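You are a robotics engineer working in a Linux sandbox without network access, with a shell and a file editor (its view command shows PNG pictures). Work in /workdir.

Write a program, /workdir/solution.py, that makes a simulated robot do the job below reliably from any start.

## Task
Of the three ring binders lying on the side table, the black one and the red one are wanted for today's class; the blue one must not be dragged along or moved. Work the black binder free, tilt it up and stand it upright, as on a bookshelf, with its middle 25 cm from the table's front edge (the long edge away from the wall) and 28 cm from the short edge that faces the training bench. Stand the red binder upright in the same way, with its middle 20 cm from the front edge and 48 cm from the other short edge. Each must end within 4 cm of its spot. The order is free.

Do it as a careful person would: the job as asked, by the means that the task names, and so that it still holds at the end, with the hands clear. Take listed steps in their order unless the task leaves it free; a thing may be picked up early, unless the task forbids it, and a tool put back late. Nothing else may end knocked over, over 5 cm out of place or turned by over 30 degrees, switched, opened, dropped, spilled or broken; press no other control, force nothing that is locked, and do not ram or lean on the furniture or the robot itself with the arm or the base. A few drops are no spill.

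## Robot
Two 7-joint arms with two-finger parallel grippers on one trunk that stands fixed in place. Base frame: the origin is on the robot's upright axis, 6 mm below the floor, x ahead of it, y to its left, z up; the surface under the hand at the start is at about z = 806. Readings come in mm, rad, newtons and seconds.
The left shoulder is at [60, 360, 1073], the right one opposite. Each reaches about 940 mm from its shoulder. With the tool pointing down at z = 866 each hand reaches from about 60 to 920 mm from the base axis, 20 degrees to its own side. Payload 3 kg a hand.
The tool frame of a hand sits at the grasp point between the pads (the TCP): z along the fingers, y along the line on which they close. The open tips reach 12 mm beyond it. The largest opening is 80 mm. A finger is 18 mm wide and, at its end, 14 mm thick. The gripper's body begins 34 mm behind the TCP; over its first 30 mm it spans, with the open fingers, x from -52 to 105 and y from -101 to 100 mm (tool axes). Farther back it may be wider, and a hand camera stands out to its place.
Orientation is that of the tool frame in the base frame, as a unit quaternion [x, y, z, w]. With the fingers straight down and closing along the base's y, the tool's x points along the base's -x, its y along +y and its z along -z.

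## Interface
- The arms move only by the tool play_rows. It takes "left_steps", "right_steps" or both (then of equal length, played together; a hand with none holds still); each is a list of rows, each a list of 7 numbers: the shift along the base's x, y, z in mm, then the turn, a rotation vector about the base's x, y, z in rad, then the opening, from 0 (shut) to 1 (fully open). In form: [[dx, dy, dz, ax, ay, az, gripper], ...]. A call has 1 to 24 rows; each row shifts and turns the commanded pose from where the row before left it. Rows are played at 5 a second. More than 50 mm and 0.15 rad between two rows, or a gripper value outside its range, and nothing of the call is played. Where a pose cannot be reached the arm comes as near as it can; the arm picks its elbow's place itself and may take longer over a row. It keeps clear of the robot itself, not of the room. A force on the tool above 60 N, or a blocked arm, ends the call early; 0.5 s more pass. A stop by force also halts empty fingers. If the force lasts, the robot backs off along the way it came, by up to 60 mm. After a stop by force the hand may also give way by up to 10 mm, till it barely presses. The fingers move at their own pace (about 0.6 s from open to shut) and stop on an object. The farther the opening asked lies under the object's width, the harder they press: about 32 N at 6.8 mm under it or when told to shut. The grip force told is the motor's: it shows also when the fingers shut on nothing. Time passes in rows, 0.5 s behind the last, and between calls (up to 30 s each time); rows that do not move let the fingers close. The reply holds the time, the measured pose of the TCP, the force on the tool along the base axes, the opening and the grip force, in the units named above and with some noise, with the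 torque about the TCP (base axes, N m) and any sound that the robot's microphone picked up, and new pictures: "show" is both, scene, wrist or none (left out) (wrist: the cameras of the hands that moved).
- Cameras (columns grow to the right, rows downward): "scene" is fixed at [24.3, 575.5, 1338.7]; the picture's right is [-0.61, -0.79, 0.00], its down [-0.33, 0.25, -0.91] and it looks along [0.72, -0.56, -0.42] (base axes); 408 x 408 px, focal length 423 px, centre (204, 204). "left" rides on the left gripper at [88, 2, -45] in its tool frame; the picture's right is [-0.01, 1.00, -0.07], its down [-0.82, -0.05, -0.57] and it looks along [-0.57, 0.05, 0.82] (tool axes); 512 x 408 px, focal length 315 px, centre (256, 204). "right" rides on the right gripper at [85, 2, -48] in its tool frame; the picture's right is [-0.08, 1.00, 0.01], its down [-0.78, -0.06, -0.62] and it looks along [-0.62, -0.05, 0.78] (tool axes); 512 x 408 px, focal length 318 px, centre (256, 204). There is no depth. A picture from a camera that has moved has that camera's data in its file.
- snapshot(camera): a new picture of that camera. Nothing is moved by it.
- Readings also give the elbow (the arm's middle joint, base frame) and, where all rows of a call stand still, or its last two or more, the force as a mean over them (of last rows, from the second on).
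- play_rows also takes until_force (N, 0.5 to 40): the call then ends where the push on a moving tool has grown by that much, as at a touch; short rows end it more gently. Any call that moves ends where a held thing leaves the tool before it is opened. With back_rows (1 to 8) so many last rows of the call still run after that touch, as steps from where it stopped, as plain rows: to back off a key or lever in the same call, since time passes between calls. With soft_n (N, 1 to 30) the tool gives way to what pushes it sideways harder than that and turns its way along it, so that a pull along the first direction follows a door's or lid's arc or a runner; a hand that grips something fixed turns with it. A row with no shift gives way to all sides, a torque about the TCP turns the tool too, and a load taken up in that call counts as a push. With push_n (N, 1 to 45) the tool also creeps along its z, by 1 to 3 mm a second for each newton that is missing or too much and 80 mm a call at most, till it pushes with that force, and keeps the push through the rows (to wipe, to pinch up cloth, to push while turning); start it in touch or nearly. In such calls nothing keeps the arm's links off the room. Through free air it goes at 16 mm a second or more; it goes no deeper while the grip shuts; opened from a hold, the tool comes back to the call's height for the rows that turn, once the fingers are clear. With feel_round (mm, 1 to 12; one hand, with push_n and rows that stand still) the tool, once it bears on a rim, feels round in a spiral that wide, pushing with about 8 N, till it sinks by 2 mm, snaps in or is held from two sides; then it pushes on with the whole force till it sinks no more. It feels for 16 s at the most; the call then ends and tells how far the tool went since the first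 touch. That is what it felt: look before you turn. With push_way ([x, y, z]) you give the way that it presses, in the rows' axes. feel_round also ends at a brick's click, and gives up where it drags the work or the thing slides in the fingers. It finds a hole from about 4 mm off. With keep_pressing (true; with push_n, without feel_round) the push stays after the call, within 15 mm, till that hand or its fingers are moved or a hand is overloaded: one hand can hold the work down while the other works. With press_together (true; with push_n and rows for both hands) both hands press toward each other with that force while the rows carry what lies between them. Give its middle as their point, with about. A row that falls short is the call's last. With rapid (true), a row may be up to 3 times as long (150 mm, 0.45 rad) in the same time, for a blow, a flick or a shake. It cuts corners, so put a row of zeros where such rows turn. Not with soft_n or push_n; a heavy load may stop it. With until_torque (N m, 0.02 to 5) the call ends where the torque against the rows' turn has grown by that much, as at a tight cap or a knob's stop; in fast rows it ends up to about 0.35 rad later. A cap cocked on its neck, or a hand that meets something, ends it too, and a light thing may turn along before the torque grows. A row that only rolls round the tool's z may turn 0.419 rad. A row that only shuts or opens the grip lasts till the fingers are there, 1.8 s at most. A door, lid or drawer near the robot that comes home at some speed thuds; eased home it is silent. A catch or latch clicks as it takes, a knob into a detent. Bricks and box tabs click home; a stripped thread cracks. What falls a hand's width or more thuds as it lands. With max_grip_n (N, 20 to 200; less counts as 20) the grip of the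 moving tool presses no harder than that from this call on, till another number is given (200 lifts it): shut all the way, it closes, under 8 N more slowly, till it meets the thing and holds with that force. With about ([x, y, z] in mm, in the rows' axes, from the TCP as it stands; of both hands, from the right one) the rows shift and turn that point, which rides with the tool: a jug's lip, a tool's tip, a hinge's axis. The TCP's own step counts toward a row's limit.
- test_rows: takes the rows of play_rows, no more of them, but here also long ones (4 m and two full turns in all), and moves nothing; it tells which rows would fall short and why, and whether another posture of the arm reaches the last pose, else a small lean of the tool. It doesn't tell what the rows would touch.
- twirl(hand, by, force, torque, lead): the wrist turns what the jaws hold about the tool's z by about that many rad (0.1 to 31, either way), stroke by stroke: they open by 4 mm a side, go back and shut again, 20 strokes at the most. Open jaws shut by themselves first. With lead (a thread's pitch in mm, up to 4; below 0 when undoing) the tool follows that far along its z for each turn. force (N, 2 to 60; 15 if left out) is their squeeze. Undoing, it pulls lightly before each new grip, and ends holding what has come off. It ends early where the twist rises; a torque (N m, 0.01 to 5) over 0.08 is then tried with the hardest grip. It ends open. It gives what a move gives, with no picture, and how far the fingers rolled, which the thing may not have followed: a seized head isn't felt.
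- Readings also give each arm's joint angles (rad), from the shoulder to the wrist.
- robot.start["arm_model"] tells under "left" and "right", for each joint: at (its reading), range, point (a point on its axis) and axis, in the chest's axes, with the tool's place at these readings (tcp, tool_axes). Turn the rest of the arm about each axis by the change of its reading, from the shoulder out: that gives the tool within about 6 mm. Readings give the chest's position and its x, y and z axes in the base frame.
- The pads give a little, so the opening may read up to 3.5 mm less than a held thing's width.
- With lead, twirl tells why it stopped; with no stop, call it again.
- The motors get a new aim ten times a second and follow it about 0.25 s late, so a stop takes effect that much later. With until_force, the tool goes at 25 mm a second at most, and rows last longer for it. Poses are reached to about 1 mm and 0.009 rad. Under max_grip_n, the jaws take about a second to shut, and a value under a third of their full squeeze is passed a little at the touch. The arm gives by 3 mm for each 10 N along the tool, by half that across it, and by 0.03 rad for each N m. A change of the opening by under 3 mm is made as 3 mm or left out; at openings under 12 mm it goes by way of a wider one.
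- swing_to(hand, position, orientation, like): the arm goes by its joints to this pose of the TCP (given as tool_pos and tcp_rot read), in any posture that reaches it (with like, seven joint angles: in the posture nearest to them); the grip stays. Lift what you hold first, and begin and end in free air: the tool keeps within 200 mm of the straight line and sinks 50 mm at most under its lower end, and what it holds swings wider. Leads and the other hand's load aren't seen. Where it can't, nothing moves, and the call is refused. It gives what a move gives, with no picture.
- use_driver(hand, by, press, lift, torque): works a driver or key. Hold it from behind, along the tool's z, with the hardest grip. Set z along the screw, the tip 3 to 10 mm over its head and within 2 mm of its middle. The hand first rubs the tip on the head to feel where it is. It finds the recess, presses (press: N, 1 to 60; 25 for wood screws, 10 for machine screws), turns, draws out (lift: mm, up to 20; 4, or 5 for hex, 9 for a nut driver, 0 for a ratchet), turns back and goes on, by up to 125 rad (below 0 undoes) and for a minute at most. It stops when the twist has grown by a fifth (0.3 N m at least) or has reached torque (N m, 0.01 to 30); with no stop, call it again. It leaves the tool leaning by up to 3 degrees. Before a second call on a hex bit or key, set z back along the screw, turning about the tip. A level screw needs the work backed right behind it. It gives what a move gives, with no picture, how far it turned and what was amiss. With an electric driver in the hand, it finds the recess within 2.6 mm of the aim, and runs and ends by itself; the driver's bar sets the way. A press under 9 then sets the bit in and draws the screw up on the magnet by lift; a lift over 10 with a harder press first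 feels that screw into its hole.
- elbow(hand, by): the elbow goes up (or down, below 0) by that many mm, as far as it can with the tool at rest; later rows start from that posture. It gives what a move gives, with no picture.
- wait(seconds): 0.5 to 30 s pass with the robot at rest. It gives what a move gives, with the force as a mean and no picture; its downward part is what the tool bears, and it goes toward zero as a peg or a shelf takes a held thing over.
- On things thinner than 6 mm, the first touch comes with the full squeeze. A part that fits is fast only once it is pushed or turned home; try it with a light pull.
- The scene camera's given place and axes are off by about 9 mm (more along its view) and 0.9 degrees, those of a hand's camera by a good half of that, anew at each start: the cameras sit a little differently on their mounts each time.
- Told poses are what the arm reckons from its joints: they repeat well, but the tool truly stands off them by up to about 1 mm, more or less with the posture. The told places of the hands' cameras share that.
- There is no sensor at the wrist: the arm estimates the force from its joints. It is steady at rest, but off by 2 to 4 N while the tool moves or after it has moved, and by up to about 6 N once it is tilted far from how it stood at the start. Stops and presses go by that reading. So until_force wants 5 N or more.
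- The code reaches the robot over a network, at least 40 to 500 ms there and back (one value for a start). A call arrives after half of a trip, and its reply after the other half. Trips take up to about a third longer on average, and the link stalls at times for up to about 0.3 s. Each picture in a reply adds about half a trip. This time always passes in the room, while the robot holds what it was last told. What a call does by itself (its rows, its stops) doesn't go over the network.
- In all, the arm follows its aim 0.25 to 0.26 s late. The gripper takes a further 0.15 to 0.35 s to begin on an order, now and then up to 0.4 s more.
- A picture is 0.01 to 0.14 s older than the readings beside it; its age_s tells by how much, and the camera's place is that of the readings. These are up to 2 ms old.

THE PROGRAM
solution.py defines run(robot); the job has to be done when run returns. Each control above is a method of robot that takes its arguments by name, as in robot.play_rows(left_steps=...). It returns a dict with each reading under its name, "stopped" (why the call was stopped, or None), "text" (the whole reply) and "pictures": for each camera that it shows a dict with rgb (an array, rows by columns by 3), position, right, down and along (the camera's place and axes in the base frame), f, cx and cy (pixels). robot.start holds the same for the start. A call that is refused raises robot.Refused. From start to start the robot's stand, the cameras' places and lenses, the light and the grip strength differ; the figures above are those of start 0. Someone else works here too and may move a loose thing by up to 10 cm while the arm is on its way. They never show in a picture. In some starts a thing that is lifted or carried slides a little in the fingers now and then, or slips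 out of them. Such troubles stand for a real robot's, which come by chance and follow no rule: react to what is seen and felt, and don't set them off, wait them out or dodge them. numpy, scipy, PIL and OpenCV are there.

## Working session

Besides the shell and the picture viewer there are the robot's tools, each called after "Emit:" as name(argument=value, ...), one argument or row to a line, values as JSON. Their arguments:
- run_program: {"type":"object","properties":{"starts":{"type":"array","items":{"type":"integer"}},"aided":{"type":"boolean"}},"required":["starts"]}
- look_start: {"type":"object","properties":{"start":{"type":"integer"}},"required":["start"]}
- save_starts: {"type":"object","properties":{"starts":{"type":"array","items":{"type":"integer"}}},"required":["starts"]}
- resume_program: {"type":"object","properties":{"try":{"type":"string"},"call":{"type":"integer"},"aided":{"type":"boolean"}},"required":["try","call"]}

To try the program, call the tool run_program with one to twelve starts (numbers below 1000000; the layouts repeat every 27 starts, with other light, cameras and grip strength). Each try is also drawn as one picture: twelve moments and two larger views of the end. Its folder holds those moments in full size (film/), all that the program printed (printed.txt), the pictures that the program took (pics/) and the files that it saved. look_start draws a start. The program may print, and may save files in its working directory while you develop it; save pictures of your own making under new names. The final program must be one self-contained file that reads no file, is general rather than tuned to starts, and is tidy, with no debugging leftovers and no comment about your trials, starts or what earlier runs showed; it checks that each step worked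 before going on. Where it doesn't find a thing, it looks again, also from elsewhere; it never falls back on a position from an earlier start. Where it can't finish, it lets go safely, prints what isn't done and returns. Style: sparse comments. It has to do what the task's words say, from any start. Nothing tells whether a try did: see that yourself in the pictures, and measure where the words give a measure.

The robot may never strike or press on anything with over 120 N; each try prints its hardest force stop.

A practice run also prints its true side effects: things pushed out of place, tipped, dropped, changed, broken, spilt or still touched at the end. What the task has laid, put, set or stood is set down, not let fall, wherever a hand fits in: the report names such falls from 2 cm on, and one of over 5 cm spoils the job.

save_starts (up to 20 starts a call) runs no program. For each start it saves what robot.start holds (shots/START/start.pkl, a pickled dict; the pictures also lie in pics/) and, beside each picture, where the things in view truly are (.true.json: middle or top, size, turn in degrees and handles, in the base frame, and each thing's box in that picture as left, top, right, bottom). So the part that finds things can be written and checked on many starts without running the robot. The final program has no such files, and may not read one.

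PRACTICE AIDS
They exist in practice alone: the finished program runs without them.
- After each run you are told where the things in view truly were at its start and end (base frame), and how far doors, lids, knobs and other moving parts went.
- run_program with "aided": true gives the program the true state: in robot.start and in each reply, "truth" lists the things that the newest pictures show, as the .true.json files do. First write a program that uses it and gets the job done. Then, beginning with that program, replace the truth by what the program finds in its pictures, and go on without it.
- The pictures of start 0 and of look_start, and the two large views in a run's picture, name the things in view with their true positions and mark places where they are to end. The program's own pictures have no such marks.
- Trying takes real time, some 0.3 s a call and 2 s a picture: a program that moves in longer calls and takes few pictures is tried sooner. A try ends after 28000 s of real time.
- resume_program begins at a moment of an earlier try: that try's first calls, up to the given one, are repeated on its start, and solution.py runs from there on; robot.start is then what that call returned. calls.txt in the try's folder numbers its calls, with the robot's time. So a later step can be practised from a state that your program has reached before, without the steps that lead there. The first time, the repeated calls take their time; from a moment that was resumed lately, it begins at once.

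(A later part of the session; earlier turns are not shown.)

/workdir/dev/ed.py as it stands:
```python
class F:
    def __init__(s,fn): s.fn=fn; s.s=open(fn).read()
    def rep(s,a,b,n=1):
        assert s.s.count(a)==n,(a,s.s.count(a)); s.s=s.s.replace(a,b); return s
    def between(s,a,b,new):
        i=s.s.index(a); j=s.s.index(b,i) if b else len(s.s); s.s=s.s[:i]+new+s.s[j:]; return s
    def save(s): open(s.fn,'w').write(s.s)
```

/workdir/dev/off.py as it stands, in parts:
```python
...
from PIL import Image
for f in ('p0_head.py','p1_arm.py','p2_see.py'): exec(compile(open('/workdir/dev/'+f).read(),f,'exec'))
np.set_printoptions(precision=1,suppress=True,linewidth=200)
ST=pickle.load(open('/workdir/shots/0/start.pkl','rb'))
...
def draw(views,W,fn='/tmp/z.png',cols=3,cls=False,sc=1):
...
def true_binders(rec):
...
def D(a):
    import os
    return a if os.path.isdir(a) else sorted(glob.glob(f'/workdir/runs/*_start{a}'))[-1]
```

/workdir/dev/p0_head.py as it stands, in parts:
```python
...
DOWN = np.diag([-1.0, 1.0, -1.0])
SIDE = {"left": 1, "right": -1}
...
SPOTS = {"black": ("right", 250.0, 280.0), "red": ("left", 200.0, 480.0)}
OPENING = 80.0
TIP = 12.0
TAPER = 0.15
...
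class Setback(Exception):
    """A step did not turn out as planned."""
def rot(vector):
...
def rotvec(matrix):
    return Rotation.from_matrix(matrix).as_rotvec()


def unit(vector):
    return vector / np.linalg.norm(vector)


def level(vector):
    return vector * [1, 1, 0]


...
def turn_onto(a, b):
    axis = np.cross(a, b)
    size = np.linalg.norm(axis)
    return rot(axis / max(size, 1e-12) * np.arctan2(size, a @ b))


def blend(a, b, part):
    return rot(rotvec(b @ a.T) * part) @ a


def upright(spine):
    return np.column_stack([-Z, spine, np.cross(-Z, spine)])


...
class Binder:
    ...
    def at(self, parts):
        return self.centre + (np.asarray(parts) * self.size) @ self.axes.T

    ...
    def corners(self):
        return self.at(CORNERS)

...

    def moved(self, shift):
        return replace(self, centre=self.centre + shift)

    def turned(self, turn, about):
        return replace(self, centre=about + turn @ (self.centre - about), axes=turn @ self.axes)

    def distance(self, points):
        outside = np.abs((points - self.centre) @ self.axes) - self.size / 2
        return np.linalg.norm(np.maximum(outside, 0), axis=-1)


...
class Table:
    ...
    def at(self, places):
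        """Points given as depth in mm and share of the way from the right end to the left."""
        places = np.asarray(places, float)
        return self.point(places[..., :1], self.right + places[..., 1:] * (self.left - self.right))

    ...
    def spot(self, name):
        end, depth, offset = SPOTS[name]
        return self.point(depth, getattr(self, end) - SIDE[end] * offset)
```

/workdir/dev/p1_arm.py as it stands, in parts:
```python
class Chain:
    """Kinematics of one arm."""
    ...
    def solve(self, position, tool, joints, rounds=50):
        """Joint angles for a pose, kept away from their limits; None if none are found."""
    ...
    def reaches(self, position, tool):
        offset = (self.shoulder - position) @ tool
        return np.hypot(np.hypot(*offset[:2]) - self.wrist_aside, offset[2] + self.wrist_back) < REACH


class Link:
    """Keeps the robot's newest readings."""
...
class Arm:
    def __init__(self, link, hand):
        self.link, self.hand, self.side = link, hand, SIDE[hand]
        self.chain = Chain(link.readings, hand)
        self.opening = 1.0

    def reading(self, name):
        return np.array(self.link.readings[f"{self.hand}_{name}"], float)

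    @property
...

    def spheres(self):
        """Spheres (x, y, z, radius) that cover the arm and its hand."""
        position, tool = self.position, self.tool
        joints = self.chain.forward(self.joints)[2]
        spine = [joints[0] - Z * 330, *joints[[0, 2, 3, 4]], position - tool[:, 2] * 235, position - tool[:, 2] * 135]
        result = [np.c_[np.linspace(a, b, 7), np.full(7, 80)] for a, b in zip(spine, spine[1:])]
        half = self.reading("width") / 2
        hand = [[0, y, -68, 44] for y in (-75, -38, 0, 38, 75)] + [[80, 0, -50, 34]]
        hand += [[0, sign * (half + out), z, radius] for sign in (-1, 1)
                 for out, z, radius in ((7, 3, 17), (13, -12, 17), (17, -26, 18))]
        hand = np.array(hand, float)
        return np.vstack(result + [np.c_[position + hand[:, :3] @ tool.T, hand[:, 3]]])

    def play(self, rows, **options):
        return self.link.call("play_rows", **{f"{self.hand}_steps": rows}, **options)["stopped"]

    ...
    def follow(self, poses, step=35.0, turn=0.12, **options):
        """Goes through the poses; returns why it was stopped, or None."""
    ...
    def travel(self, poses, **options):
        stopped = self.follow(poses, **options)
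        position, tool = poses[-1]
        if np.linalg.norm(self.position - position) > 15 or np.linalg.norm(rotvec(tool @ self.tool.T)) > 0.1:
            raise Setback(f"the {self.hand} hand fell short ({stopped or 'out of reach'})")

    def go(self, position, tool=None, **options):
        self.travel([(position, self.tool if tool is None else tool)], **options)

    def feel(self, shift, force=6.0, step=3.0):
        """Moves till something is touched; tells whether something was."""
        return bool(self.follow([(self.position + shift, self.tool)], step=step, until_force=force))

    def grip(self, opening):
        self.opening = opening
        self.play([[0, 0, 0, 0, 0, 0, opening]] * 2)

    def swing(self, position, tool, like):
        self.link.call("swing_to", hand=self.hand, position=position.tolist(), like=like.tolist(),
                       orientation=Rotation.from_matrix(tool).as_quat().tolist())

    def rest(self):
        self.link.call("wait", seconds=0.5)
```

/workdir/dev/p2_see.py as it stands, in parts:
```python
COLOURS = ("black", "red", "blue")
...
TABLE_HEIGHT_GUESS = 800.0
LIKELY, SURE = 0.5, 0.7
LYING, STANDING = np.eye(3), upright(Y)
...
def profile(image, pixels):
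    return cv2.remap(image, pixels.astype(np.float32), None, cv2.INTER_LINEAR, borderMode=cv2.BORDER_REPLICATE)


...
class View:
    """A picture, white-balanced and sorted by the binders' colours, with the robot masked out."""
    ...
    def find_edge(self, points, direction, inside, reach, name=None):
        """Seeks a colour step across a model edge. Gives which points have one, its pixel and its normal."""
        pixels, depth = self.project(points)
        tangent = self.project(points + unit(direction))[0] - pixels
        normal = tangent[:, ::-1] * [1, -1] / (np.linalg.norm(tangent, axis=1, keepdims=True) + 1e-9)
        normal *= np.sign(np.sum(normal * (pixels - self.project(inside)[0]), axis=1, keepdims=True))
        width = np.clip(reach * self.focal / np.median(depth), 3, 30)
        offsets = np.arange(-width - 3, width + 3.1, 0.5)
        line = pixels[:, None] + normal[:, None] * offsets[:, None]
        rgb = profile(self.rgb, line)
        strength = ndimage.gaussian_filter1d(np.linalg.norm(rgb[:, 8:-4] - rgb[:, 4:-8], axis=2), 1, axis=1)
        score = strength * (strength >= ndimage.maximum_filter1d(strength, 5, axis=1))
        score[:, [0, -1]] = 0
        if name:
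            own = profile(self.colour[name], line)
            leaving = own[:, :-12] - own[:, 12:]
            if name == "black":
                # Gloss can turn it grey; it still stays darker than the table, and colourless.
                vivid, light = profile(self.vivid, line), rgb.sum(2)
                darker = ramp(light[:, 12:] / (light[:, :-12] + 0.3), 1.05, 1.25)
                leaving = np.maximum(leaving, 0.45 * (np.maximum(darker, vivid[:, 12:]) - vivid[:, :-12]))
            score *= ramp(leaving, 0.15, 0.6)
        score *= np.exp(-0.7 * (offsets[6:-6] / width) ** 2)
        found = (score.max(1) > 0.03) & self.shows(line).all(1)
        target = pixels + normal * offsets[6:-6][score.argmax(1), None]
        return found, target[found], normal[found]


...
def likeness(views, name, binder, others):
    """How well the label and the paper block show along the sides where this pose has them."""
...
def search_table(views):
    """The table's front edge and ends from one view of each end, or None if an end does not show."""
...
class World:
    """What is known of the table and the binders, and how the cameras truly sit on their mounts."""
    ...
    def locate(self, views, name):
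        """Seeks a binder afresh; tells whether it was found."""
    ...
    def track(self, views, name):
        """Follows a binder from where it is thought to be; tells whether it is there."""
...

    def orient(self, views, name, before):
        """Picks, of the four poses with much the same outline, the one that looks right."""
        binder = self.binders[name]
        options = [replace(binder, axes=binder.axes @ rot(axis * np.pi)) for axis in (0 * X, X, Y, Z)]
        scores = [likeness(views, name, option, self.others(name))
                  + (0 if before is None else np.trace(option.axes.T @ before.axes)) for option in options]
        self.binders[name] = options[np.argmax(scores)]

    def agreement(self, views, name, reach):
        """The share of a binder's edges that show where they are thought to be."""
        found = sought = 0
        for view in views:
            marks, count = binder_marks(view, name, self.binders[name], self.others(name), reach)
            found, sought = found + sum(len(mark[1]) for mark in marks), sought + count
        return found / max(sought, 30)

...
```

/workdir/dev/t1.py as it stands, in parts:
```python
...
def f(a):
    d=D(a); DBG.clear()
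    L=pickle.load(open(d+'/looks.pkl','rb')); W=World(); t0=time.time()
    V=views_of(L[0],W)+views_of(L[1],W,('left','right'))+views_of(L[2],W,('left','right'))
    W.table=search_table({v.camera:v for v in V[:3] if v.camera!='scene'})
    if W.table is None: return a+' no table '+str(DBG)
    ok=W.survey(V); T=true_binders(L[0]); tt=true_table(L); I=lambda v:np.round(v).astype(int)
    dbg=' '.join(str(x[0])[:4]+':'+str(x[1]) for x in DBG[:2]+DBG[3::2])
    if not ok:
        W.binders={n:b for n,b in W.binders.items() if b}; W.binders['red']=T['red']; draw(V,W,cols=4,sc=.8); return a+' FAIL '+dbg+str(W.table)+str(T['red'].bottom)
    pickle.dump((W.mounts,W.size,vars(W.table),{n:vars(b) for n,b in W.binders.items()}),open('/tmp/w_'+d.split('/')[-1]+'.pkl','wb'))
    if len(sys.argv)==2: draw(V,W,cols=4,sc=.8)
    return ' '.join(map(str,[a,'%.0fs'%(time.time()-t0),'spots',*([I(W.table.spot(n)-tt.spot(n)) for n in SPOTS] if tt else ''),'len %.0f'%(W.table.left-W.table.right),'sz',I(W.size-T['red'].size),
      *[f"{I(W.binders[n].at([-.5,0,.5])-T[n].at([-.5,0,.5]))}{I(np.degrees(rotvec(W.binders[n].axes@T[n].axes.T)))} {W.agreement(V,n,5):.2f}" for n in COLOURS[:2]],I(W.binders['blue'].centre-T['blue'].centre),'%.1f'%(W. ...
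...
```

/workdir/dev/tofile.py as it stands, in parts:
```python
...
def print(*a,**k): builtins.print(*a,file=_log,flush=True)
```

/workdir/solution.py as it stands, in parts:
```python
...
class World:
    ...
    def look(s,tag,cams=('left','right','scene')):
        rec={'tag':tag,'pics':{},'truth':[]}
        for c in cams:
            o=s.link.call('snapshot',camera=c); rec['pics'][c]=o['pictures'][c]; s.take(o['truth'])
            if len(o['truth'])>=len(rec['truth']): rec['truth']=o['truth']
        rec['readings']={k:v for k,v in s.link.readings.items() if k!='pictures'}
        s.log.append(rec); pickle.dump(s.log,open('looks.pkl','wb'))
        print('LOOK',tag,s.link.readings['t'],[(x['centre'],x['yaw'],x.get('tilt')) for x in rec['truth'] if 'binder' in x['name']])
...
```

```bash
cd /workdir/dev && python3 - <<'EOF'
from ed import F
f=F('p2_see.py')
f.rep('''        target = pixels + normal * offsets[6:-6][score.argmax(1), None]
''','''        # Light bleeds into the dark binders by most of a pixel.
        target = pixels + normal * (offsets[6:-6][score.argmax(1), None] + (0.7 if name else 0))
''').save()
t=F('t1.py'); t.rep("draw(V,W,cols=4,sc=.8)\n    return","draw(V[2:],W,cols=5,sc=.7); draw(V[2:],World(),fn='/tmp/z1.png',cols=5,sc=.7,cls=True); a1,a2=Image.open('/tmp/z.png'),Image.open('/tmp/z1.png'); Image.fromarray(np.vstack([a1,a2])).save('/tmp/z.png')\n    return").save()
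EOF
python3 t1.py 27
```

```text
27 12s spots [2 1 2] [-1 -4  2] len 1495 sz [ 0  2 -3] [-2 -1  1][0 0 0] 0.88 [-1 -2  1][0 0 0] 0.61 [-2 -2  8] 1.0 0.73:0.24 0.78:0.1 blac:72,68,27 red:57,56,15 blue:95,94,65
```

View /tmp/z.png

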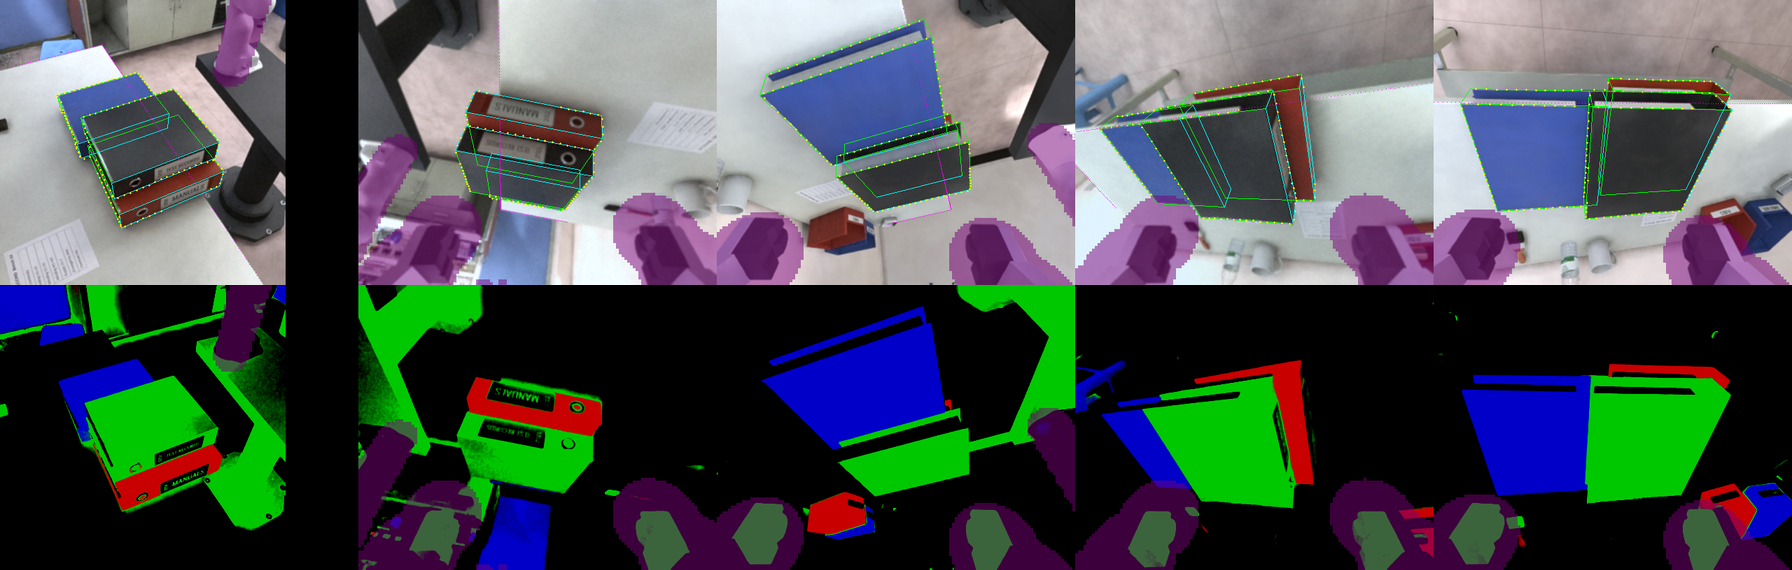

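```bash
cd /workdir/dev && python3 - <<'EOF'
from ed import F
f=F('p2_see.py')
f.rep('''            own = profile(self.colour[name], line)
            leaving = own[:, :-12] - own[:, 12:]
''','''            own, beyond = (profile(self.colour[name], line + normal[:, None] * k) for k in (0, 2))
            leaving = own[:, :-12] - np.minimum(own, beyond)[:, 12:]
''').rep("LIKELY, SURE = 0.5, 0.7","LIKELY, SURE = 0.48, 0.76").save()
EOF
cat > k1.py <<'EOF'
from off import *
np.set_printoptions(precision=2)
C={h:Chain(ST,h) for h in SIDE}
print(C['left'].low,C['left'].high,C['left'].wrist_back,C['left'].wrist_aside)
for s in range(27,54):
    L=pickle.load(open(D(str(s))+'/looks.pkl','rb')); b=true_binders(L[0])['black']
    o=[s,b.centre]
    for h,c in C.items():
        for be in range(10,66,3):
            tool=b.axes@rot(-Y*np.radians(be))@np.diag([1.,-1,-1])
            tip=b.at([.5,0,.5])+b.axes@[14+15*np.tan(np.radians(be)),0,20]
            p=tip-tool@[-9,0,TIP]
            if c.reaches(p,tool): break
        qs=[c.solve(p,tool,np.r_[0.2,.6,0,1.0,0,2.0,sg*2.4]) for sg in (1,-1)]
        if be<50: o+=[h,be,*qs]
    print(*o)
EOF
python3 k1.py
```

```text
[-2.86 -1.73 -2.86  0.1  -2.86 -0.58 -3.65] [2.86 1.73 2.86 3.04 2.86 3.12 2.08] 206.9639599996396 88.00760553527074
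27 [636.  60. 911.] left 10 None [ 0.33  0.94  0.12  0.9  -0.22  1.17 -2.61] right 31 None [ 0.5   0.99  0.07  0.93 -0.39  0.75 -2.45]
28 [694.  70. 906.] left 31 None [ 0.33  1.01  0.07  0.92 -0.38  0.74 -2.59]
29 [673.  77. 910.] left 19 None [ 0.3   0.93  0.11  0.96 -0.28  0.97 -2.61]
30 [628. 114. 900.] left 10 None [ 0.22  0.82  0.15  1.15 -0.23  1.04 -2.66] right 46 None [ 0.63  1.09 -0.07  0.86 -0.61  0.56 -2.16]
31 [ 658. -130.  908.] right 10 None [ 0.14  0.86  0.19  1.07 -0.14  1.03 -2.73]
32 [689. -15. 902.] left 46 None [ 0.49  1.09 -0.07  0.86 -0.57  0.52 -2.28] right 34 None [ 0.41  1.06  0.03  0.84 -0.38  0.72 -2.48]
33 [668. 186. 907.] left 10 None [ 0.13  0.84  0.15  1.08 -0.22  1.07 -2.73]
34 [657.  14. 905.] left 25 None [ 0.44  0.97  0.03  0.92 -0.39  0.95 -2.43] right 25 None [ 0.4   1.03  0.14  0.85 -0.26  0.84 -2.64]
35 [670.  92. 894.] left 19 None [ 0.28  0.96  0.12  0.96 -0.3   0.94 -2.67]
36 [645.  14. 915.] left 22 None [ 0.41  0.98  0.12  0.87 -0.32  0.96 -2.65] right 22 None [ 0.42  0.94  0.08  0.94 -0.29  0.93 -2.44]
37 [682.  27. 898.] left 34 None [ 0.4   1.03  0.07  0.91 -0.42  0.67 -2.56] right 40 None [ 0.49  1.06 -0.05  0.89 -0.5   0.63 -2.25]
38 [631. -18. 905.] left 22 None [ 0.48  0.98  0.05  0.89 -0.37  1.02 -2.45] right 13 None [ 0.33  0.94  0.19  0.94 -0.18  1.03 -2.69]
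39 [650. -21. 912.] left 31 None [ 0.5   0.97  0.01  0.93 -0.46  0.85 -2.38] right 16 None [ 0.34  0.99  0.16  0.85 -0.19  1.02 -2.68]
40 [ 618. -128.  919.] left 49 None [ 0.69  1.09 -0.09  0.82 -0.71  0.62 -2.15] right 10 None [ 0.13  0.67  0.19  1.36 -0.14  0.93 -2.69]
41 [636.  26. 914.] left 19 None [ 0.38  0.94  0.14  0.94 -0.3   0.98 -2.64] right 22 None [ 0.45  0.97  0.07  0.89 -0.3   0.96 -2.46]
42 [646.  -9. 919.] left 25 None [ 0.48  0.99  0.04  0.86 -0.38  0.99 -2.46] right 19 None [ 0.35  0.95  0.17  0.93 -0.22  0.94 -2.65]
43 [667.  82. 904.] left 19 None [ 0.3   0.97  0.14  0.92 -0.3   0.97 -2.72] right 46 None [ 0.58  1.11 -0.12  0.83 -0.59  0.6  -2.1 ]
44 [658. -38. 907.] left 37 None [ 0.5   1.06  0.03  0.85 -0.45  0.68 -2.47] right 19 None [ 0.34  0.95  0.09  0.92 -0.26  0.98 -2.54]
45 [673.   5. 903.] left 34 None [ 0.44  1.03  0.06  0.9  -0.43  0.7  -2.55] right 28 None [ 0.42  1.01  0.04  0.89 -0.34  0.83 -2.42]
46 [629. -18. 909.] left 22 None [ 0.48  0.97  0.06  0.89 -0.37  1.01 -2.46] right 10 None [ 0.34  0.98  0.18  0.85 -0.15  1.13 -2.69]
47 [677. 113. 909.] left 16 None [ 0.26  0.98  0.12  0.87 -0.26  1.05 -2.71]
48 [ 620. -129.  915.] right 10 None [ 0.12  0.68  0.2   1.35 -0.14  0.93 -2.69]
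49 [674.  78. 909.] left 22 None [ 0.32  1.    0.13  0.87 -0.31  0.94 -2.71]
50 [668.  -2. 909.] left 31 None [ 0.47  1.03  0.01  0.85 -0.43  0.86 -2.44] right 25 None [ 0.38  1.01  0.12  0.87 -0.26  0.84 -2.61]
51 [656.  21. 919.] left 25 None [ 0.4   0.97  0.1   0.89 -0.33  0.9  -2.6 ] right 28 None [ 0.45  1.    0.05  0.87 -0.34  0.86 -2.45]
52 [668.   9. 906.] left 31 None [ 0.46  0.99  0.01  0.92 -0.45  0.83 -2.41] right 28 None [ 0.4   1.01  0.11  0.89 -0.29  0.77 -2.58]
53 [660. -68. 902.] left 49 None [ 0.6   1.11 -0.1   0.84 -0.68  0.54 -2.2 ] right 10 None [ 0.26  0.98  0.15  0.86 -0.13  1.12 -2.67]
```

```bash
cd /workdir/dev && cp p3_job.py p3_job_aided.py && cat > p3_job.py <<'EOF'


# Viewpoints of the left camera: its place, what it looks at, the hand's turn. The right one mirrors them.
VIEWS = {
    "end": ((550, 590, 1300), (690, 640, 800), 0.0),
    "outer end": ((480, 680, 1400), (680, 760, 800), 0.2),
    "flank": ((620, 520, 1250), (650, 80, 850), -1.2),
    "front": ((300, 170, 1220), (620, 60, 850), 0.0),
    "park": ((370, 470, 1330), (700, 170, 880), -0.5),
    "high": ((440, 190, 1420), (720, 200, 880), 0.0),
    "aside": ((520, 600, 1400), (750, 280, 880), -0.8),
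}
MIRROR_Y = 50.0

# Per hand: the side of the binder that its camera is on (1: the spine's), and its lean toward
# the binder's open edge, which adds reach once the spine faces the robot.
GRIPS = {"right": (-1, np.radians(15)), "left": (1, np.radians(5))}
GRIP_DEPTH = 21.0
LEVEL_POSTURE = {"right": [0.5, 0.3, 0.45, 2.4, -1.8, 1.5, 1.2], "left": [0.6, 0.3, 0.3, 2.6, -2.3, 1.4, 1.6]}
HOOK_POSTURE = [0.2, 0.6, 0.0, 1.0, 0.0, 2.0, -2.4]
ENTRY_PITCH = np.radians(14)
TILT_FREE = np.radians(40)
CLEARANCE = 22.0
TOLERANCE = 33.0


class Hold:
    """How a hand takes a binder by its top end, across the covers."""

    def __init__(self, binder, hand):
        camera_side, lean = GRIPS[hand]
        self.upper = -1 if binder.axes[2, 2] < -0.5 else 1
        fingers, closing = np.array([np.cos(lean), -np.sin(lean), 0]), Z * camera_side * self.upper
        self.tool = np.column_stack([np.cross(closing, fingers), closing, fingers])
        self.end = binder.size * [-0.5, 0, TAPER / 4]
        self.width = binder.size[2] * (1 - TAPER / 2)

    def pose(self, binder, depth=GRIP_DEPTH):
        return binder.centre + binder.axes @ (self.end + X * depth), binder.axes @ self.tool

    def slanted(self, binder, depth, gap, pitch):
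        """The pose with the upper fingertip that far in from the end and that far off the cover."""
        turn = rot(Y * pitch * self.upper)
        tip = self.end + X * depth + Z * self.upper * (self.width / 2 + gap)
        tcp = tip - turn @ (self.tool[:, 2] * TIP + Z * self.upper * OPENING / 2)
        return binder.centre + binder.axes @ tcp, binder.axes @ turn @ self.tool

    def entry(self, binder):
        """The jaws barely clear the covers, so one fingertip lands first and the other swings in."""
        steps = ((-25, 7, ENTRY_PITCH), (10, 7, ENTRY_PITCH), (10, 0.5, ENTRY_PITCH), (10, 0.5, 0))
        return [self.slanted(binder, *step) for step in steps] + [self.pose(binder, 0), self.pose(binder)]


def tilted(binder, angle):
    """The binder with its top end raised about its foot."""
    upper = np.sign(binder.axes[2, 2])
    return binder.turned(rot(binder.axes[:, 1] * angle * upper), binder.at([0.5, 0, -0.45 * upper]))


def at_height(binder, bottom):
    return binder.moved(Z * (bottom - binder.bottom))


def between(a, b, part, turn_part):
    return replace(a, centre=a.centre + (b.centre - a.centre) * part, axes=blend(a.axes, b.axes, turn_part))


def room(binder, others):
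    """The gap between a standing binder's foot and the nearest of the others."""
    outline = binder.at([[0.4, across, cover] for across in np.linspace(-0.5, 0.5, 30) for cover in (-0.45, 0.5)])
    return min(other.distance(outline).min() for other in others)


class Job:
    def __init__(self, robot):
        self.link = Link(robot)
        self.arms = {hand: Arm(self.link, hand) for hand in SIDE}
        self.world = World()
        self.seen = set()

    def other_arm(self, arm):
        return self.arms["left" if arm.hand == "right" else "right"]

    def pictures(self, *cameras):
        spheres = np.vstack([arm.spheres() for arm in self.arms.values()])
        return [View(camera, self.link.call("snapshot", camera=camera)["pictures"][camera], self.world.mounts, spheres)
                for camera in cameras]

    def view_pose(self, arm, view):
        eye, target, turn = VIEWS[view]
        eye, target = (np.multiply(point, [1, arm.side, 1]) + Y * MIRROR_Y for point in (eye, target))
        return arm.aimed(eye, target, rot(Z * turn * arm.side) @ DOWN)

    def look_from(self, view):
        for arm in self.arms.values():
            if not arm.is_at(*self.view_pose(arm, view)):
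                arm.follow([self.view_pose(arm, view)], step=45)
        return self.pictures("left", "right")

    def park(self, arm):
        position, tool = self.view_pose(arm, "park")
        if arm.is_at(position, tool):
            return
        clear = max([binder.top for binder in self.world.binders.values()] + [1050]) + 70
        if arm.position[2] < clear:
            arm.follow([arm.nearer(level(arm.position) + Z * clear, arm.tool)], step=25)
        arm.swing(position, tool, arm.chain.rest)
        if arm.opening < 1:
            arm.grip(1.0)

    def survey(self):
        world = self.world
        for end, *others in (("end", "flank", "front"), ("outer end", "aside", "high"), ("end", "flank", "park")):
            views = self.look_from(end)
            world.table = search_table({view.camera: view for view in views})
            if world.table is not None:
                views += self.pictures("scene")
                for view in others:
                    views += self.look_from(view)
                if world.survey(views):
                    self.seen = set(COLOURS)
                    return
        raise Setback("the table's ends or the three binders were not found")

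    def look_over(self):
        """Clears the hands away and finds the binders again."""
        self.seen = set()
        for arm in self.arms.values():
            self.park(arm)
        views = self.pictures("scene")
        for view in ("park", "high", "aside"):
            views += self.look_from(view)
            for name in COLOURS:
                if name not in self.seen and (self.world.track(views, name) or self.world.locate(views, name)):
                    self.seen.add(name)
            if self.seen >= set(SPOTS):
                break
        for arm in self.arms.values():
            self.park(arm)

    def confirm(self, name, arm):
        if self.world.has_moved(self.pictures("scene", self.other_arm(arm).hand), name):
            raise Setback(f"the {name} binder has moved")

    def touch(self, name, arm, place):
        """Sets the shut fingers on a lying binder's cover, and corrects its height by that."""
        binder = self.world.binders[name]
        point, normal = binder.on_cover(place), binder.cover_normal
        arm.opening = 0.0
        arm.travel([(point + Z * 170, DOWN), (point + Z * 35, DOWN)], step=40)
        for _ in range(3):
            felt = arm.feel(point + Z * (TIP - 16) - arm.position)
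            error = (arm.position - Z * TIP - point) @ normal
            if not felt or error < 10:
                break
        if not felt or abs(error) > 12:
            raise Setback(f"the {name} binder's cover was not felt where it was seen")
        self.world.binders[name] = binder.moved(normal * error)

    def pull_needed(self, name):
        """How far the binder has to come forward for a finger to fit under its end."""
        table, others = self.world.table, self.world.others(name)
        for pull in np.arange(0, 400, 4.0):
            binder = self.world.binders[name].moved(-table.inward * pull)
            finger = np.array([binder.at([-0.5, 0, 0]) + binder.axes @ [depth, aside, 0] - Z * (binder.size[2] / 2 + 15)
                               for depth in (0, GRIP_DEPTH + TIP) for aside in (-30, 0, 30)])
            if table.depth(finger).max() < -9 and all(other.distance(finger).min() > 9 for other in others):
                return pull
        raise Setback(f"the {name} binder lies too far back")

    def hook_pose(self, name):
        """An arm and its pose with the open fingers hanging behind the binder's far end, or None."""
        binder = self.world.binders[name]
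        ahead, up = binder.axes[:, 0], binder.cover_normal
        frame = np.column_stack([ahead, np.cross(up, ahead), up])
        crowded = any(other.standing for other in self.world.others(name))
        for lean in np.radians(np.arange(10, 46, 3)):
            tool = frame @ rot(-Y * lean) @ rot(Z * np.pi) @ DOWN
            position = binder.on_cover(0.5) + ahead * (12 + 15 * np.tan(lean)) - up * 15 - tool @ [-9, 0, TIP]
            for hand in [SPOTS[name][0]] if crowded else SIDE:
                if all(self.arms[hand].chain.reaches(position + Z * lift, tool) for lift in (0, 35)):
                    return self.arms[hand], position, tool
        return None

    def work_free(self, name):
        """Draws a lying binder toward the robot till its top end hangs free."""
        pull = -self.world.table.inward * (self.pull_needed(name) + 9)
        hook = self.hook_pose(name)
        if hook:
            arm, position, tool = hook
            self.park(self.other_arm(arm))
            arm.swing(*arm.nearer(position + Z * 130 - X * 40, tool), HOOK_POSTURE)
            arm.go(position + Z * 35, tool, step=25)
            self.confirm(name, arm)
            if arm.feel(-Z * 35, force=10):
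                arm.go(arm.position + Z * 4)
            arm.feel(pull + unit(pull) * 12, force=30, step=5)
            arm.follow([(arm.position - unit(pull) * 6, tool), (arm.position + Z * 45, tool)], step=15)
        else:
            arm = self.arms[SPOTS[name][0]]
            self.park(self.other_arm(arm))
            self.touch(name, arm, -0.2)
            arm.play([[0] * 7] * 4 + [[*map(float, pull / 20), 0, 0, 0, 0]] * 20, push_n=22)
            arm.go(arm.position + Z * 40)

    def take(self, name, arm, hold):
        binder = self.world.binders[name]
        if binder.standing:
            poses = [hold.pose(binder, -90)] + hold.entry(binder)
            sideways = binder.axes[:, 1] * np.sign((arm.chain.shoulder - binder.centre) @ binder.axes[:, 1])
            poses = [arm.nearer(*pose, sideways * 80) for pose in poses]
            arm.swing(*arm.nearer(poses[0][0] + Z * 30, poses[0][1]), arm.chain.rest)
        else:
            self.touch(name, arm, 0.03)
            binder = self.world.binders[name]
            arm.opening = 1.0
            arm.travel([(arm.position + Z * 40, DOWN), (arm.position + Z * 220 - X * 90, DOWN)])
            poses = [hold.slanted(binder, -30, 60, np.radians(22))] + hold.entry(binder)
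            arm.swing(*hold.slanted(binder, -5, 170, np.radians(32)), LEVEL_POSTURE[arm.hand])
        self.confirm(name, arm)
        arm.travel(poses[:2], step=25)
        self.confirm(name, arm)
        try:
            if arm.follow(poses[2:], step=5, turn=0.05, until_force=25) or not arm.is_at(*poses[-1]):
                raise Setback(f"the fingers did not get round the {name} binder")
            arm.grip(0.0)
            if abs(arm.reading("width") - hold.width) > 8:
                raise Setback(f"the fingers missed the {name} binder")
            self.confirm(name, arm)
        except Setback:
            self.let_go(arm)
            raise

    def let_go(self, arm):
        arm.grip(1.0)
        back, across = -arm.tool[:, 2], arm.tool[:, 0]
        across = across * np.sign((arm.chain.shoulder - arm.position) @ across)
        arm.follow([arm.nearer(arm.position + back * way, arm.tool, across * 70) for way in (20, 40, 60)], step=12)

    def goal(self, name, hold):
        """The binder on its spot, shifted a little if it would brush against another one."""
        table, others = self.world.table, self.world.others(name)
        binder = replace(self.world.binders[name], centre=table.spot(name), axes=upright(-table.inward * hold.upper))
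        binder = at_height(binder, table.height)

        def cost(shift):
            return max(0, 28 - room(binder.moved(table.along * shift), others)) ** 2 + 0.4 * shift ** 2

        return binder.moved(table.along * min(np.arange(-26, 27, 2.0), key=cost))

    def route(self, name, arm, hold):
        """The binder's poses: tilted up on its foot, then carried upright to just above its spot."""
        table, binder, others = self.world.table, self.world.binders[name], self.world.others(name)
        goal = self.goal(name, hold)

        def reachable(pose, bottom, most):
            pose = at_height(pose, bottom)
            position, tool = hold.pose(pose)
            return pose.moved(arm.nearer(position, tool, -table.inward * most)[0] - position)

        stood, away = binder, table.along * arm.side * 15
        if not binder.standing:
            stood = replace(tilted(binder, np.pi / 2), axes=upright(unit(level(binder.axes[:, 1]))))
            stood = stood.moved(away * 2 - table.inward * max(0, table.depth(stood.centre) - 170))
        carry = [between(stood, goal, part, min(1, 2 * part)) for part in np.linspace(0, 1, 13)]
        height = CLEARANCE + max([table.height] + [
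            other.top for other in others if min(room(at_height(pose, table.height), [other]) for pose in carry) < 10])
        if height > table.height + 200:
            raise Setback(f"the {name} binder's way is blocked")
        carry = [reachable(pose, height, 150) for pose in carry]
        hover = reachable(goal, table.height + CLEARANCE, 22)

        tilt = []
        if not binder.standing:
            lift = Z * max(height - tilted(binder, TILT_FREE).bottom - 8, 0)
            tilt = [tilted(binder, TILT_FREE * k).moved(lift * k ** 2 + away * k) for k in np.linspace(0, 1, 8)]
            tilt += [reachable(between(tilt[-1], carry[0], k, k), height, 60) for k in np.linspace(0, 1, 9)[1:-1]]
        return tilt, carry + [at_height(carry[-1], hover.bottom), hover]

    def stand(self, name):
        arm = self.arms[SPOTS[name][0]]
        hold = Hold(self.world.binders[name], arm.hand)
        self.route(name, arm, hold)
        self.park(self.other_arm(arm))
        self.take(name, arm, hold)
        tilt, carry = self.route(name, arm, hold)
        stopped = arm.follow([hold.pose(pose) for pose in tilt[1:] + carry], step=30)
        if not arm.holding:
            self.let_go(arm)
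            raise Setback(f"the {name} binder slipped out")
        reached = np.argmin([np.linalg.norm(hold.pose(pose)[0] - arm.position) for pose in tilt + carry])
        if reached < len(tilt):
            arm.follow([hold.pose(pose) for pose in tilt[reached::-1]], step=20)
        else:
            pose = (tilt + carry)[reached]
            arm.feel(-Z * (pose.bottom - self.world.table.height + 25), force=9, step=2.5)
            arm.rest()
            self.world.binders[name] = pose.moved(arm.position - hold.pose(pose)[0])
        self.let_go(arm)
        if stopped:
            raise Setback(f"the {name} binder was held up on its way: {stopped}")

    def placed(self, name):
        if name not in self.seen:
            return False
        binder, table = self.world.binders[name], self.world.table
        return (binder.standing and binder.bottom < table.height + 15
                and np.linalg.norm(level(binder.centre - table.spot(name))) < TOLERANCE)

    def workable(self, name):
        if name not in self.seen:
            return False
        binder = self.world.binders[name]
        above = [binder.on_cover(along, across) + Z * 30 for along, across in product((-0.4, 0, 0.4), repeat=2)]
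        if any(other.distance(np.array(above)).min() == 0 for other in self.world.others(name)):
            return False
        return binder.standing or (binder.lying and binder.axes[:, 0] @ self.world.table.inward > 0.6)

    def work(self):
        self.survey()
        turns = {name: 9 for name in SPOTS}
        while todo := [name for name in SPOTS if turns[name] and self.workable(name) and not self.placed(name)]:
            name = todo[0]
            turns[name] -= 1
            try:
                if self.world.binders[name].lying and self.pull_needed(name):
                    self.work_free(name)
                else:
                    self.stand(name)
            except Setback as setback:
                print(f"Looking again: {setback}.")
            self.look_over()


def run(robot):
    job = Job(robot)
    try:
        job.work()
    except Setback as setback:
        print(f"Stopping: {setback}.")
    for name in SPOTS:
        print(f"The {name} binder stands on its spot." if job.placed(name)
              else f"Not done: the {name} binder is not seen standing on its spot.")
EOF
python3 - <<'EOF'
from ed import F
F('p0_head.py').rep('''    def moved(self, shift):''','''    def on_cover(self, along, across=0.0):
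        """A point of the cover that faces up."""
        return self.at([along, across, 0.5 if self.axes[2, 2] > 0 else TAPER * (0.5 - across) - 0.5])

    @property
    def cover_normal(self):
        normal = np.cross(self.axes[:, 0], self.on_cover(0, 0.5) - self.on_cover(0))
        return unit(normal * np.sign(normal[2]))

    def moved(self, shift):''').save()
f=F('p1_arm.py')
f.rep('''        self.opening = 1.0

    def reading''','''        self.opening = 1.0
        picture = link.readings["pictures"][hand]
        self.eye, self.gaze = (picture["position"] - self.position) @ self.tool, picture["along"] @ self.tool

    def reading''')
f.rep('''    def spheres(self):''','''    def is_at(self, position, tool):
        return np.linalg.norm(self.position - position) < 12 and np.linalg.norm(rotvec(tool @ self.tool.T)) < 0.1

    def aimed(self, eye, target, tool):
        """The pose nearest to that tool's in which the hand's camera is at the eye and faces the target."""
        tool = turn_onto(tool @ self.gaze, unit(target - eye)) @ tool
        return eye - tool @ self.eye, tool

    def nearer(self, position, tool, shift=None):
        """The pose, moved by as little of the shift as brings it within reach."""
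        if shift is None:
            shift = level(self.chain.shoulder - position) / 3
        for part in np.linspace(0, 1, 41):
            if self.chain.reaches(position + shift * part, tool):
                break
        return position + shift * part, tool

    def spheres(self):''')
f.rep('''        position, tool = poses[-1]
        if np.linalg.norm(self.position - position) > 15 or np.linalg.norm(rotvec(tool @ self.tool.T)) > 0.1:
''','''        if not self.is_at(*poses[-1]):
''')
f.between('    def swing(','    def rest(','''    def swing(self, position, tool, posture):
        joints = self.chain.solve(position, tool, posture)
        self.link.call("swing_to", hand=self.hand, position=position.tolist(),
                       orientation=Rotation.from_matrix(tool).as_quat().tolist(),
                       like=[*map(float, posture if joints is None else joints)])
        if not self.is_at(position, tool):
            raise Setback(f"the {self.hand} arm was stopped in its swing")

''')
f.save()
f=F('p2_see.py')
f.rep('''    def orient(self''','''    def has_moved(self, views, name):
        """Tells whether a binder shows clearly better somewhere else than where it is thought to be."""
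        before, there = self.binders[name], self.agreement(views, name, 7)
        if there > SURE or not self.locate(views, name):
            return False
        shift = np.linalg.norm(self.binders[name].corners[:, None] - before.corners, axis=2).min(1).mean()
        if shift > 9 and self.agreement(views, name, 7) > there + 0.12:
            return True
        self.binders[name] = before
        return False

    def orient(self''')
f.rep('''        scores = [likeness(''','''        options = [option for option in options if option.axes[2, 0] < 0.7]
        scores = [likeness(''')
f.save()
EOF
cat > spy.py <<'EOF'


import pickle, sys, builtins, time
DBG=[]
np.set_printoptions(precision=2,suppress=True,linewidth=200)
_log=open('log.txt','w')
def log(*a): builtins.print(*a,file=_log,flush=True)
def print(*a): builtins.print(*a); log('PRINT',*a)
_looks=[]; _truth={}
def _where():
    f=sys._getframe(2); names=[]
    while f and f.f_code.co_name!='run': names.append(f.f_code.co_name); f=f.f_back
    return '/'.join([n for n in names[::-1] if n not in('play','follow','travel','work','<listcomp>','w')][-3:])
_call=Link.call
def call(s,control,**a):
    r=_call(s,control,**a)
    h=a.get('hand') or ('left' if 'left_steps' in a else 'right' if 'right_steps' in a else None)
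    if h and control!='test_rows':
        log('  ',r['t'],h[0],_where(),r[h+'_tool_pos'],'f',r[h+'_wrist_force'],'w',r[h+'_width'],r[h+'_grip_force'],'q',np.array(r[h+'_joint angles']),(r['stopped'] or '')[:110])
        for l in r['text'].split('\n'):
            if any(w in l for w in('sound','short','thud','heard','reach')): log('      !',l[:200])
    return r
Link.call=call
_pictures=Job.pictures
def pictures(s,*cams):
    rec={'tag':_where(),'pics':{},'truth':[]}
    c0=s.link.call
    def c(control,**a):
        r=c0(control,**a); rec['pics'][a['camera']]=r['pictures'][a['camera']]
        if len(r.get('truth') or [])>len(rec['truth']): rec['truth']=r['truth']
        return r
    s.link.call=c; v=_pictures(s,*cams); del s.link.call
    W=s.world
    rec['readings']={k:v for k,v in s.link.readings.items() if k!='pictures'}
    rec['world']=(dict(W.mounts),W.size,W.table and dict(vars(W.table)),{n:dict(vars(b)) for n,b in W.binders.items() if b})
    _looks.append(rec)
    b=[x for x in rec['truth'] if 'binder' in x['name']]
    log('LOOK',len(_looks)-1,rec['tag'],cams,s.link.readings['t'],[(x['centre'],x.get('yaw'),x.get('tilt')) for x in b])
    return v
Job.pictures=pictures
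def _wrap(m):
    o=getattr(World,m)
    def w(s,views,name):
        DBG.clear(); a0=s.agreement(views,name,7) if s.binders.get(name) else 0
        r=o(s,views,name); b=s.binders.get(name)
        log('SEE',m,name,r,'%.2f'%a0,*(['-> %.2f'%s.agreement(views,name,7),b.centre.round(1),np.degrees(rotvec(b.axes)).round(1)] if b else []),[d[1] for d in DBG])
        return r
    setattr(World,m,w)
for _m in ('track','locate','has_moved'): _wrap(_m)
_touch=Job.touch
def touch(s,name,*a):
    b=s.world.binders[name]; _touch(s,name,*a); log('TOUCH',name,'%.1f'%(s.world.binders[name].centre-b.centre)[2],'size',b.size.round(1))
Job.touch=touch
_work=Job.work
def work(s):
    try: _work(s)
    finally:
        pickle.dump(_looks,open('looks.pkl','wb'))
        W=s.world
        if W.table: log('END',*[np.r_[W.table.spot(n)[:2],W.binders[n].centre[:2]].round(1).tolist() for n in SPOTS if W.binders.get(n)])
Job.work=work
EOF
cat > mk.sh <<'EOF'
cd /workdir/dev; cat p0_head.py p1_arm.py p2_see.py p3_job.py spy.py > ../solution.py; python3 -m py_compile ../solution.py
EOF
sh mk.sh
```

```text
(no output)
```

Emit:
run_program(
  starts=[12,37,1],
  aided=true,
)

```text
start 12: the program ran to its end; ended at 156 s after 76 calls; force stops 0; side effects: none; picture: runs/014_start12/film.png
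truly, at the start (base frame, mm): ring binder middle [649.0, -20.0, 912.0], turned 92.0 degrees; side table top top [922.0, 163.0, 802.0], turned -178.0 degrees; ring binder middle [643.0, 164.0, 835.0], turned 92.0 degrees; ring binder middle [653.0, -125.0, 835.0], turned 92.0 degrees
truly, at the end (base frame, mm): ring binder middle [813.0, -323.0, 961.0], turned -89.0 degrees; side table top top [922.0, 163.0, 802.0], turned -178.0 degrees; ring binder middle [743.0, 425.0, 961.0], turned -89.0 degrees; ring binder middle [652.0, -125.0, 835.0], turned 92.0 degrees
The black binder stands on its spot.
The red binder stands on its spot.

start 37: the program ran to its end; ended at 180 s after 76 calls; force stops 0; side effects: none; picture: runs/014_start37/film.png
truly, at the start (base frame, mm): ring binder middle [682.0, 27.0, 898.0], turned 85.0 degrees; side table top top [971.0, 50.0, 795.0], turned 175.0 degrees; ring binder middle [697.0, 84.0, 826.0], turned 85.0 degrees; ring binder middle [706.0, -216.0, 826.0], turned 85.0 degrees
truly, at the end (base frame, mm): ring binder middle [799.0, -426.0, 959.0], turned -96.0 degrees; side table top top [971.0, 50.0, 795.0], turned 175.0 degrees; ring binder middle [817.0, 331.0, 959.0], turned -96.0 degrees; ring binder middle [706.0, -216.0, 826.0], turned 85.0 degrees
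The black binder stands on its spot.
The red binder stands on its spot.

start 1: the program ran to its end; ended at 154 s after 76 calls; force stops 0; side effects: none; picture: runs/014_start1/film.png
truly, at the start (base frame, mm): ring binder middle [694.0, 71.0, 906.0], turned 89.0 degrees; ring binder middle [669.0, 123.0, 834.0], turned 89.0 degrees; ring binder middle [690.0, -159.0, 834.0], turned 89.0 degrees
truly, at the end (base frame, mm): ring binder middle [813.0, -364.0, 968.0], turned -91.0 degrees; side table top top [944.0, 108.0, 803.0], turned 179.0 degrees; ring binder middle [775.0, 377.0, 968.0], turned -91.0 degrees; ring binder middle [690.0, -159.0, 834.0], turned 89.0 degrees
The black binder stands on its spot.
The red binder stands on its spot.
```

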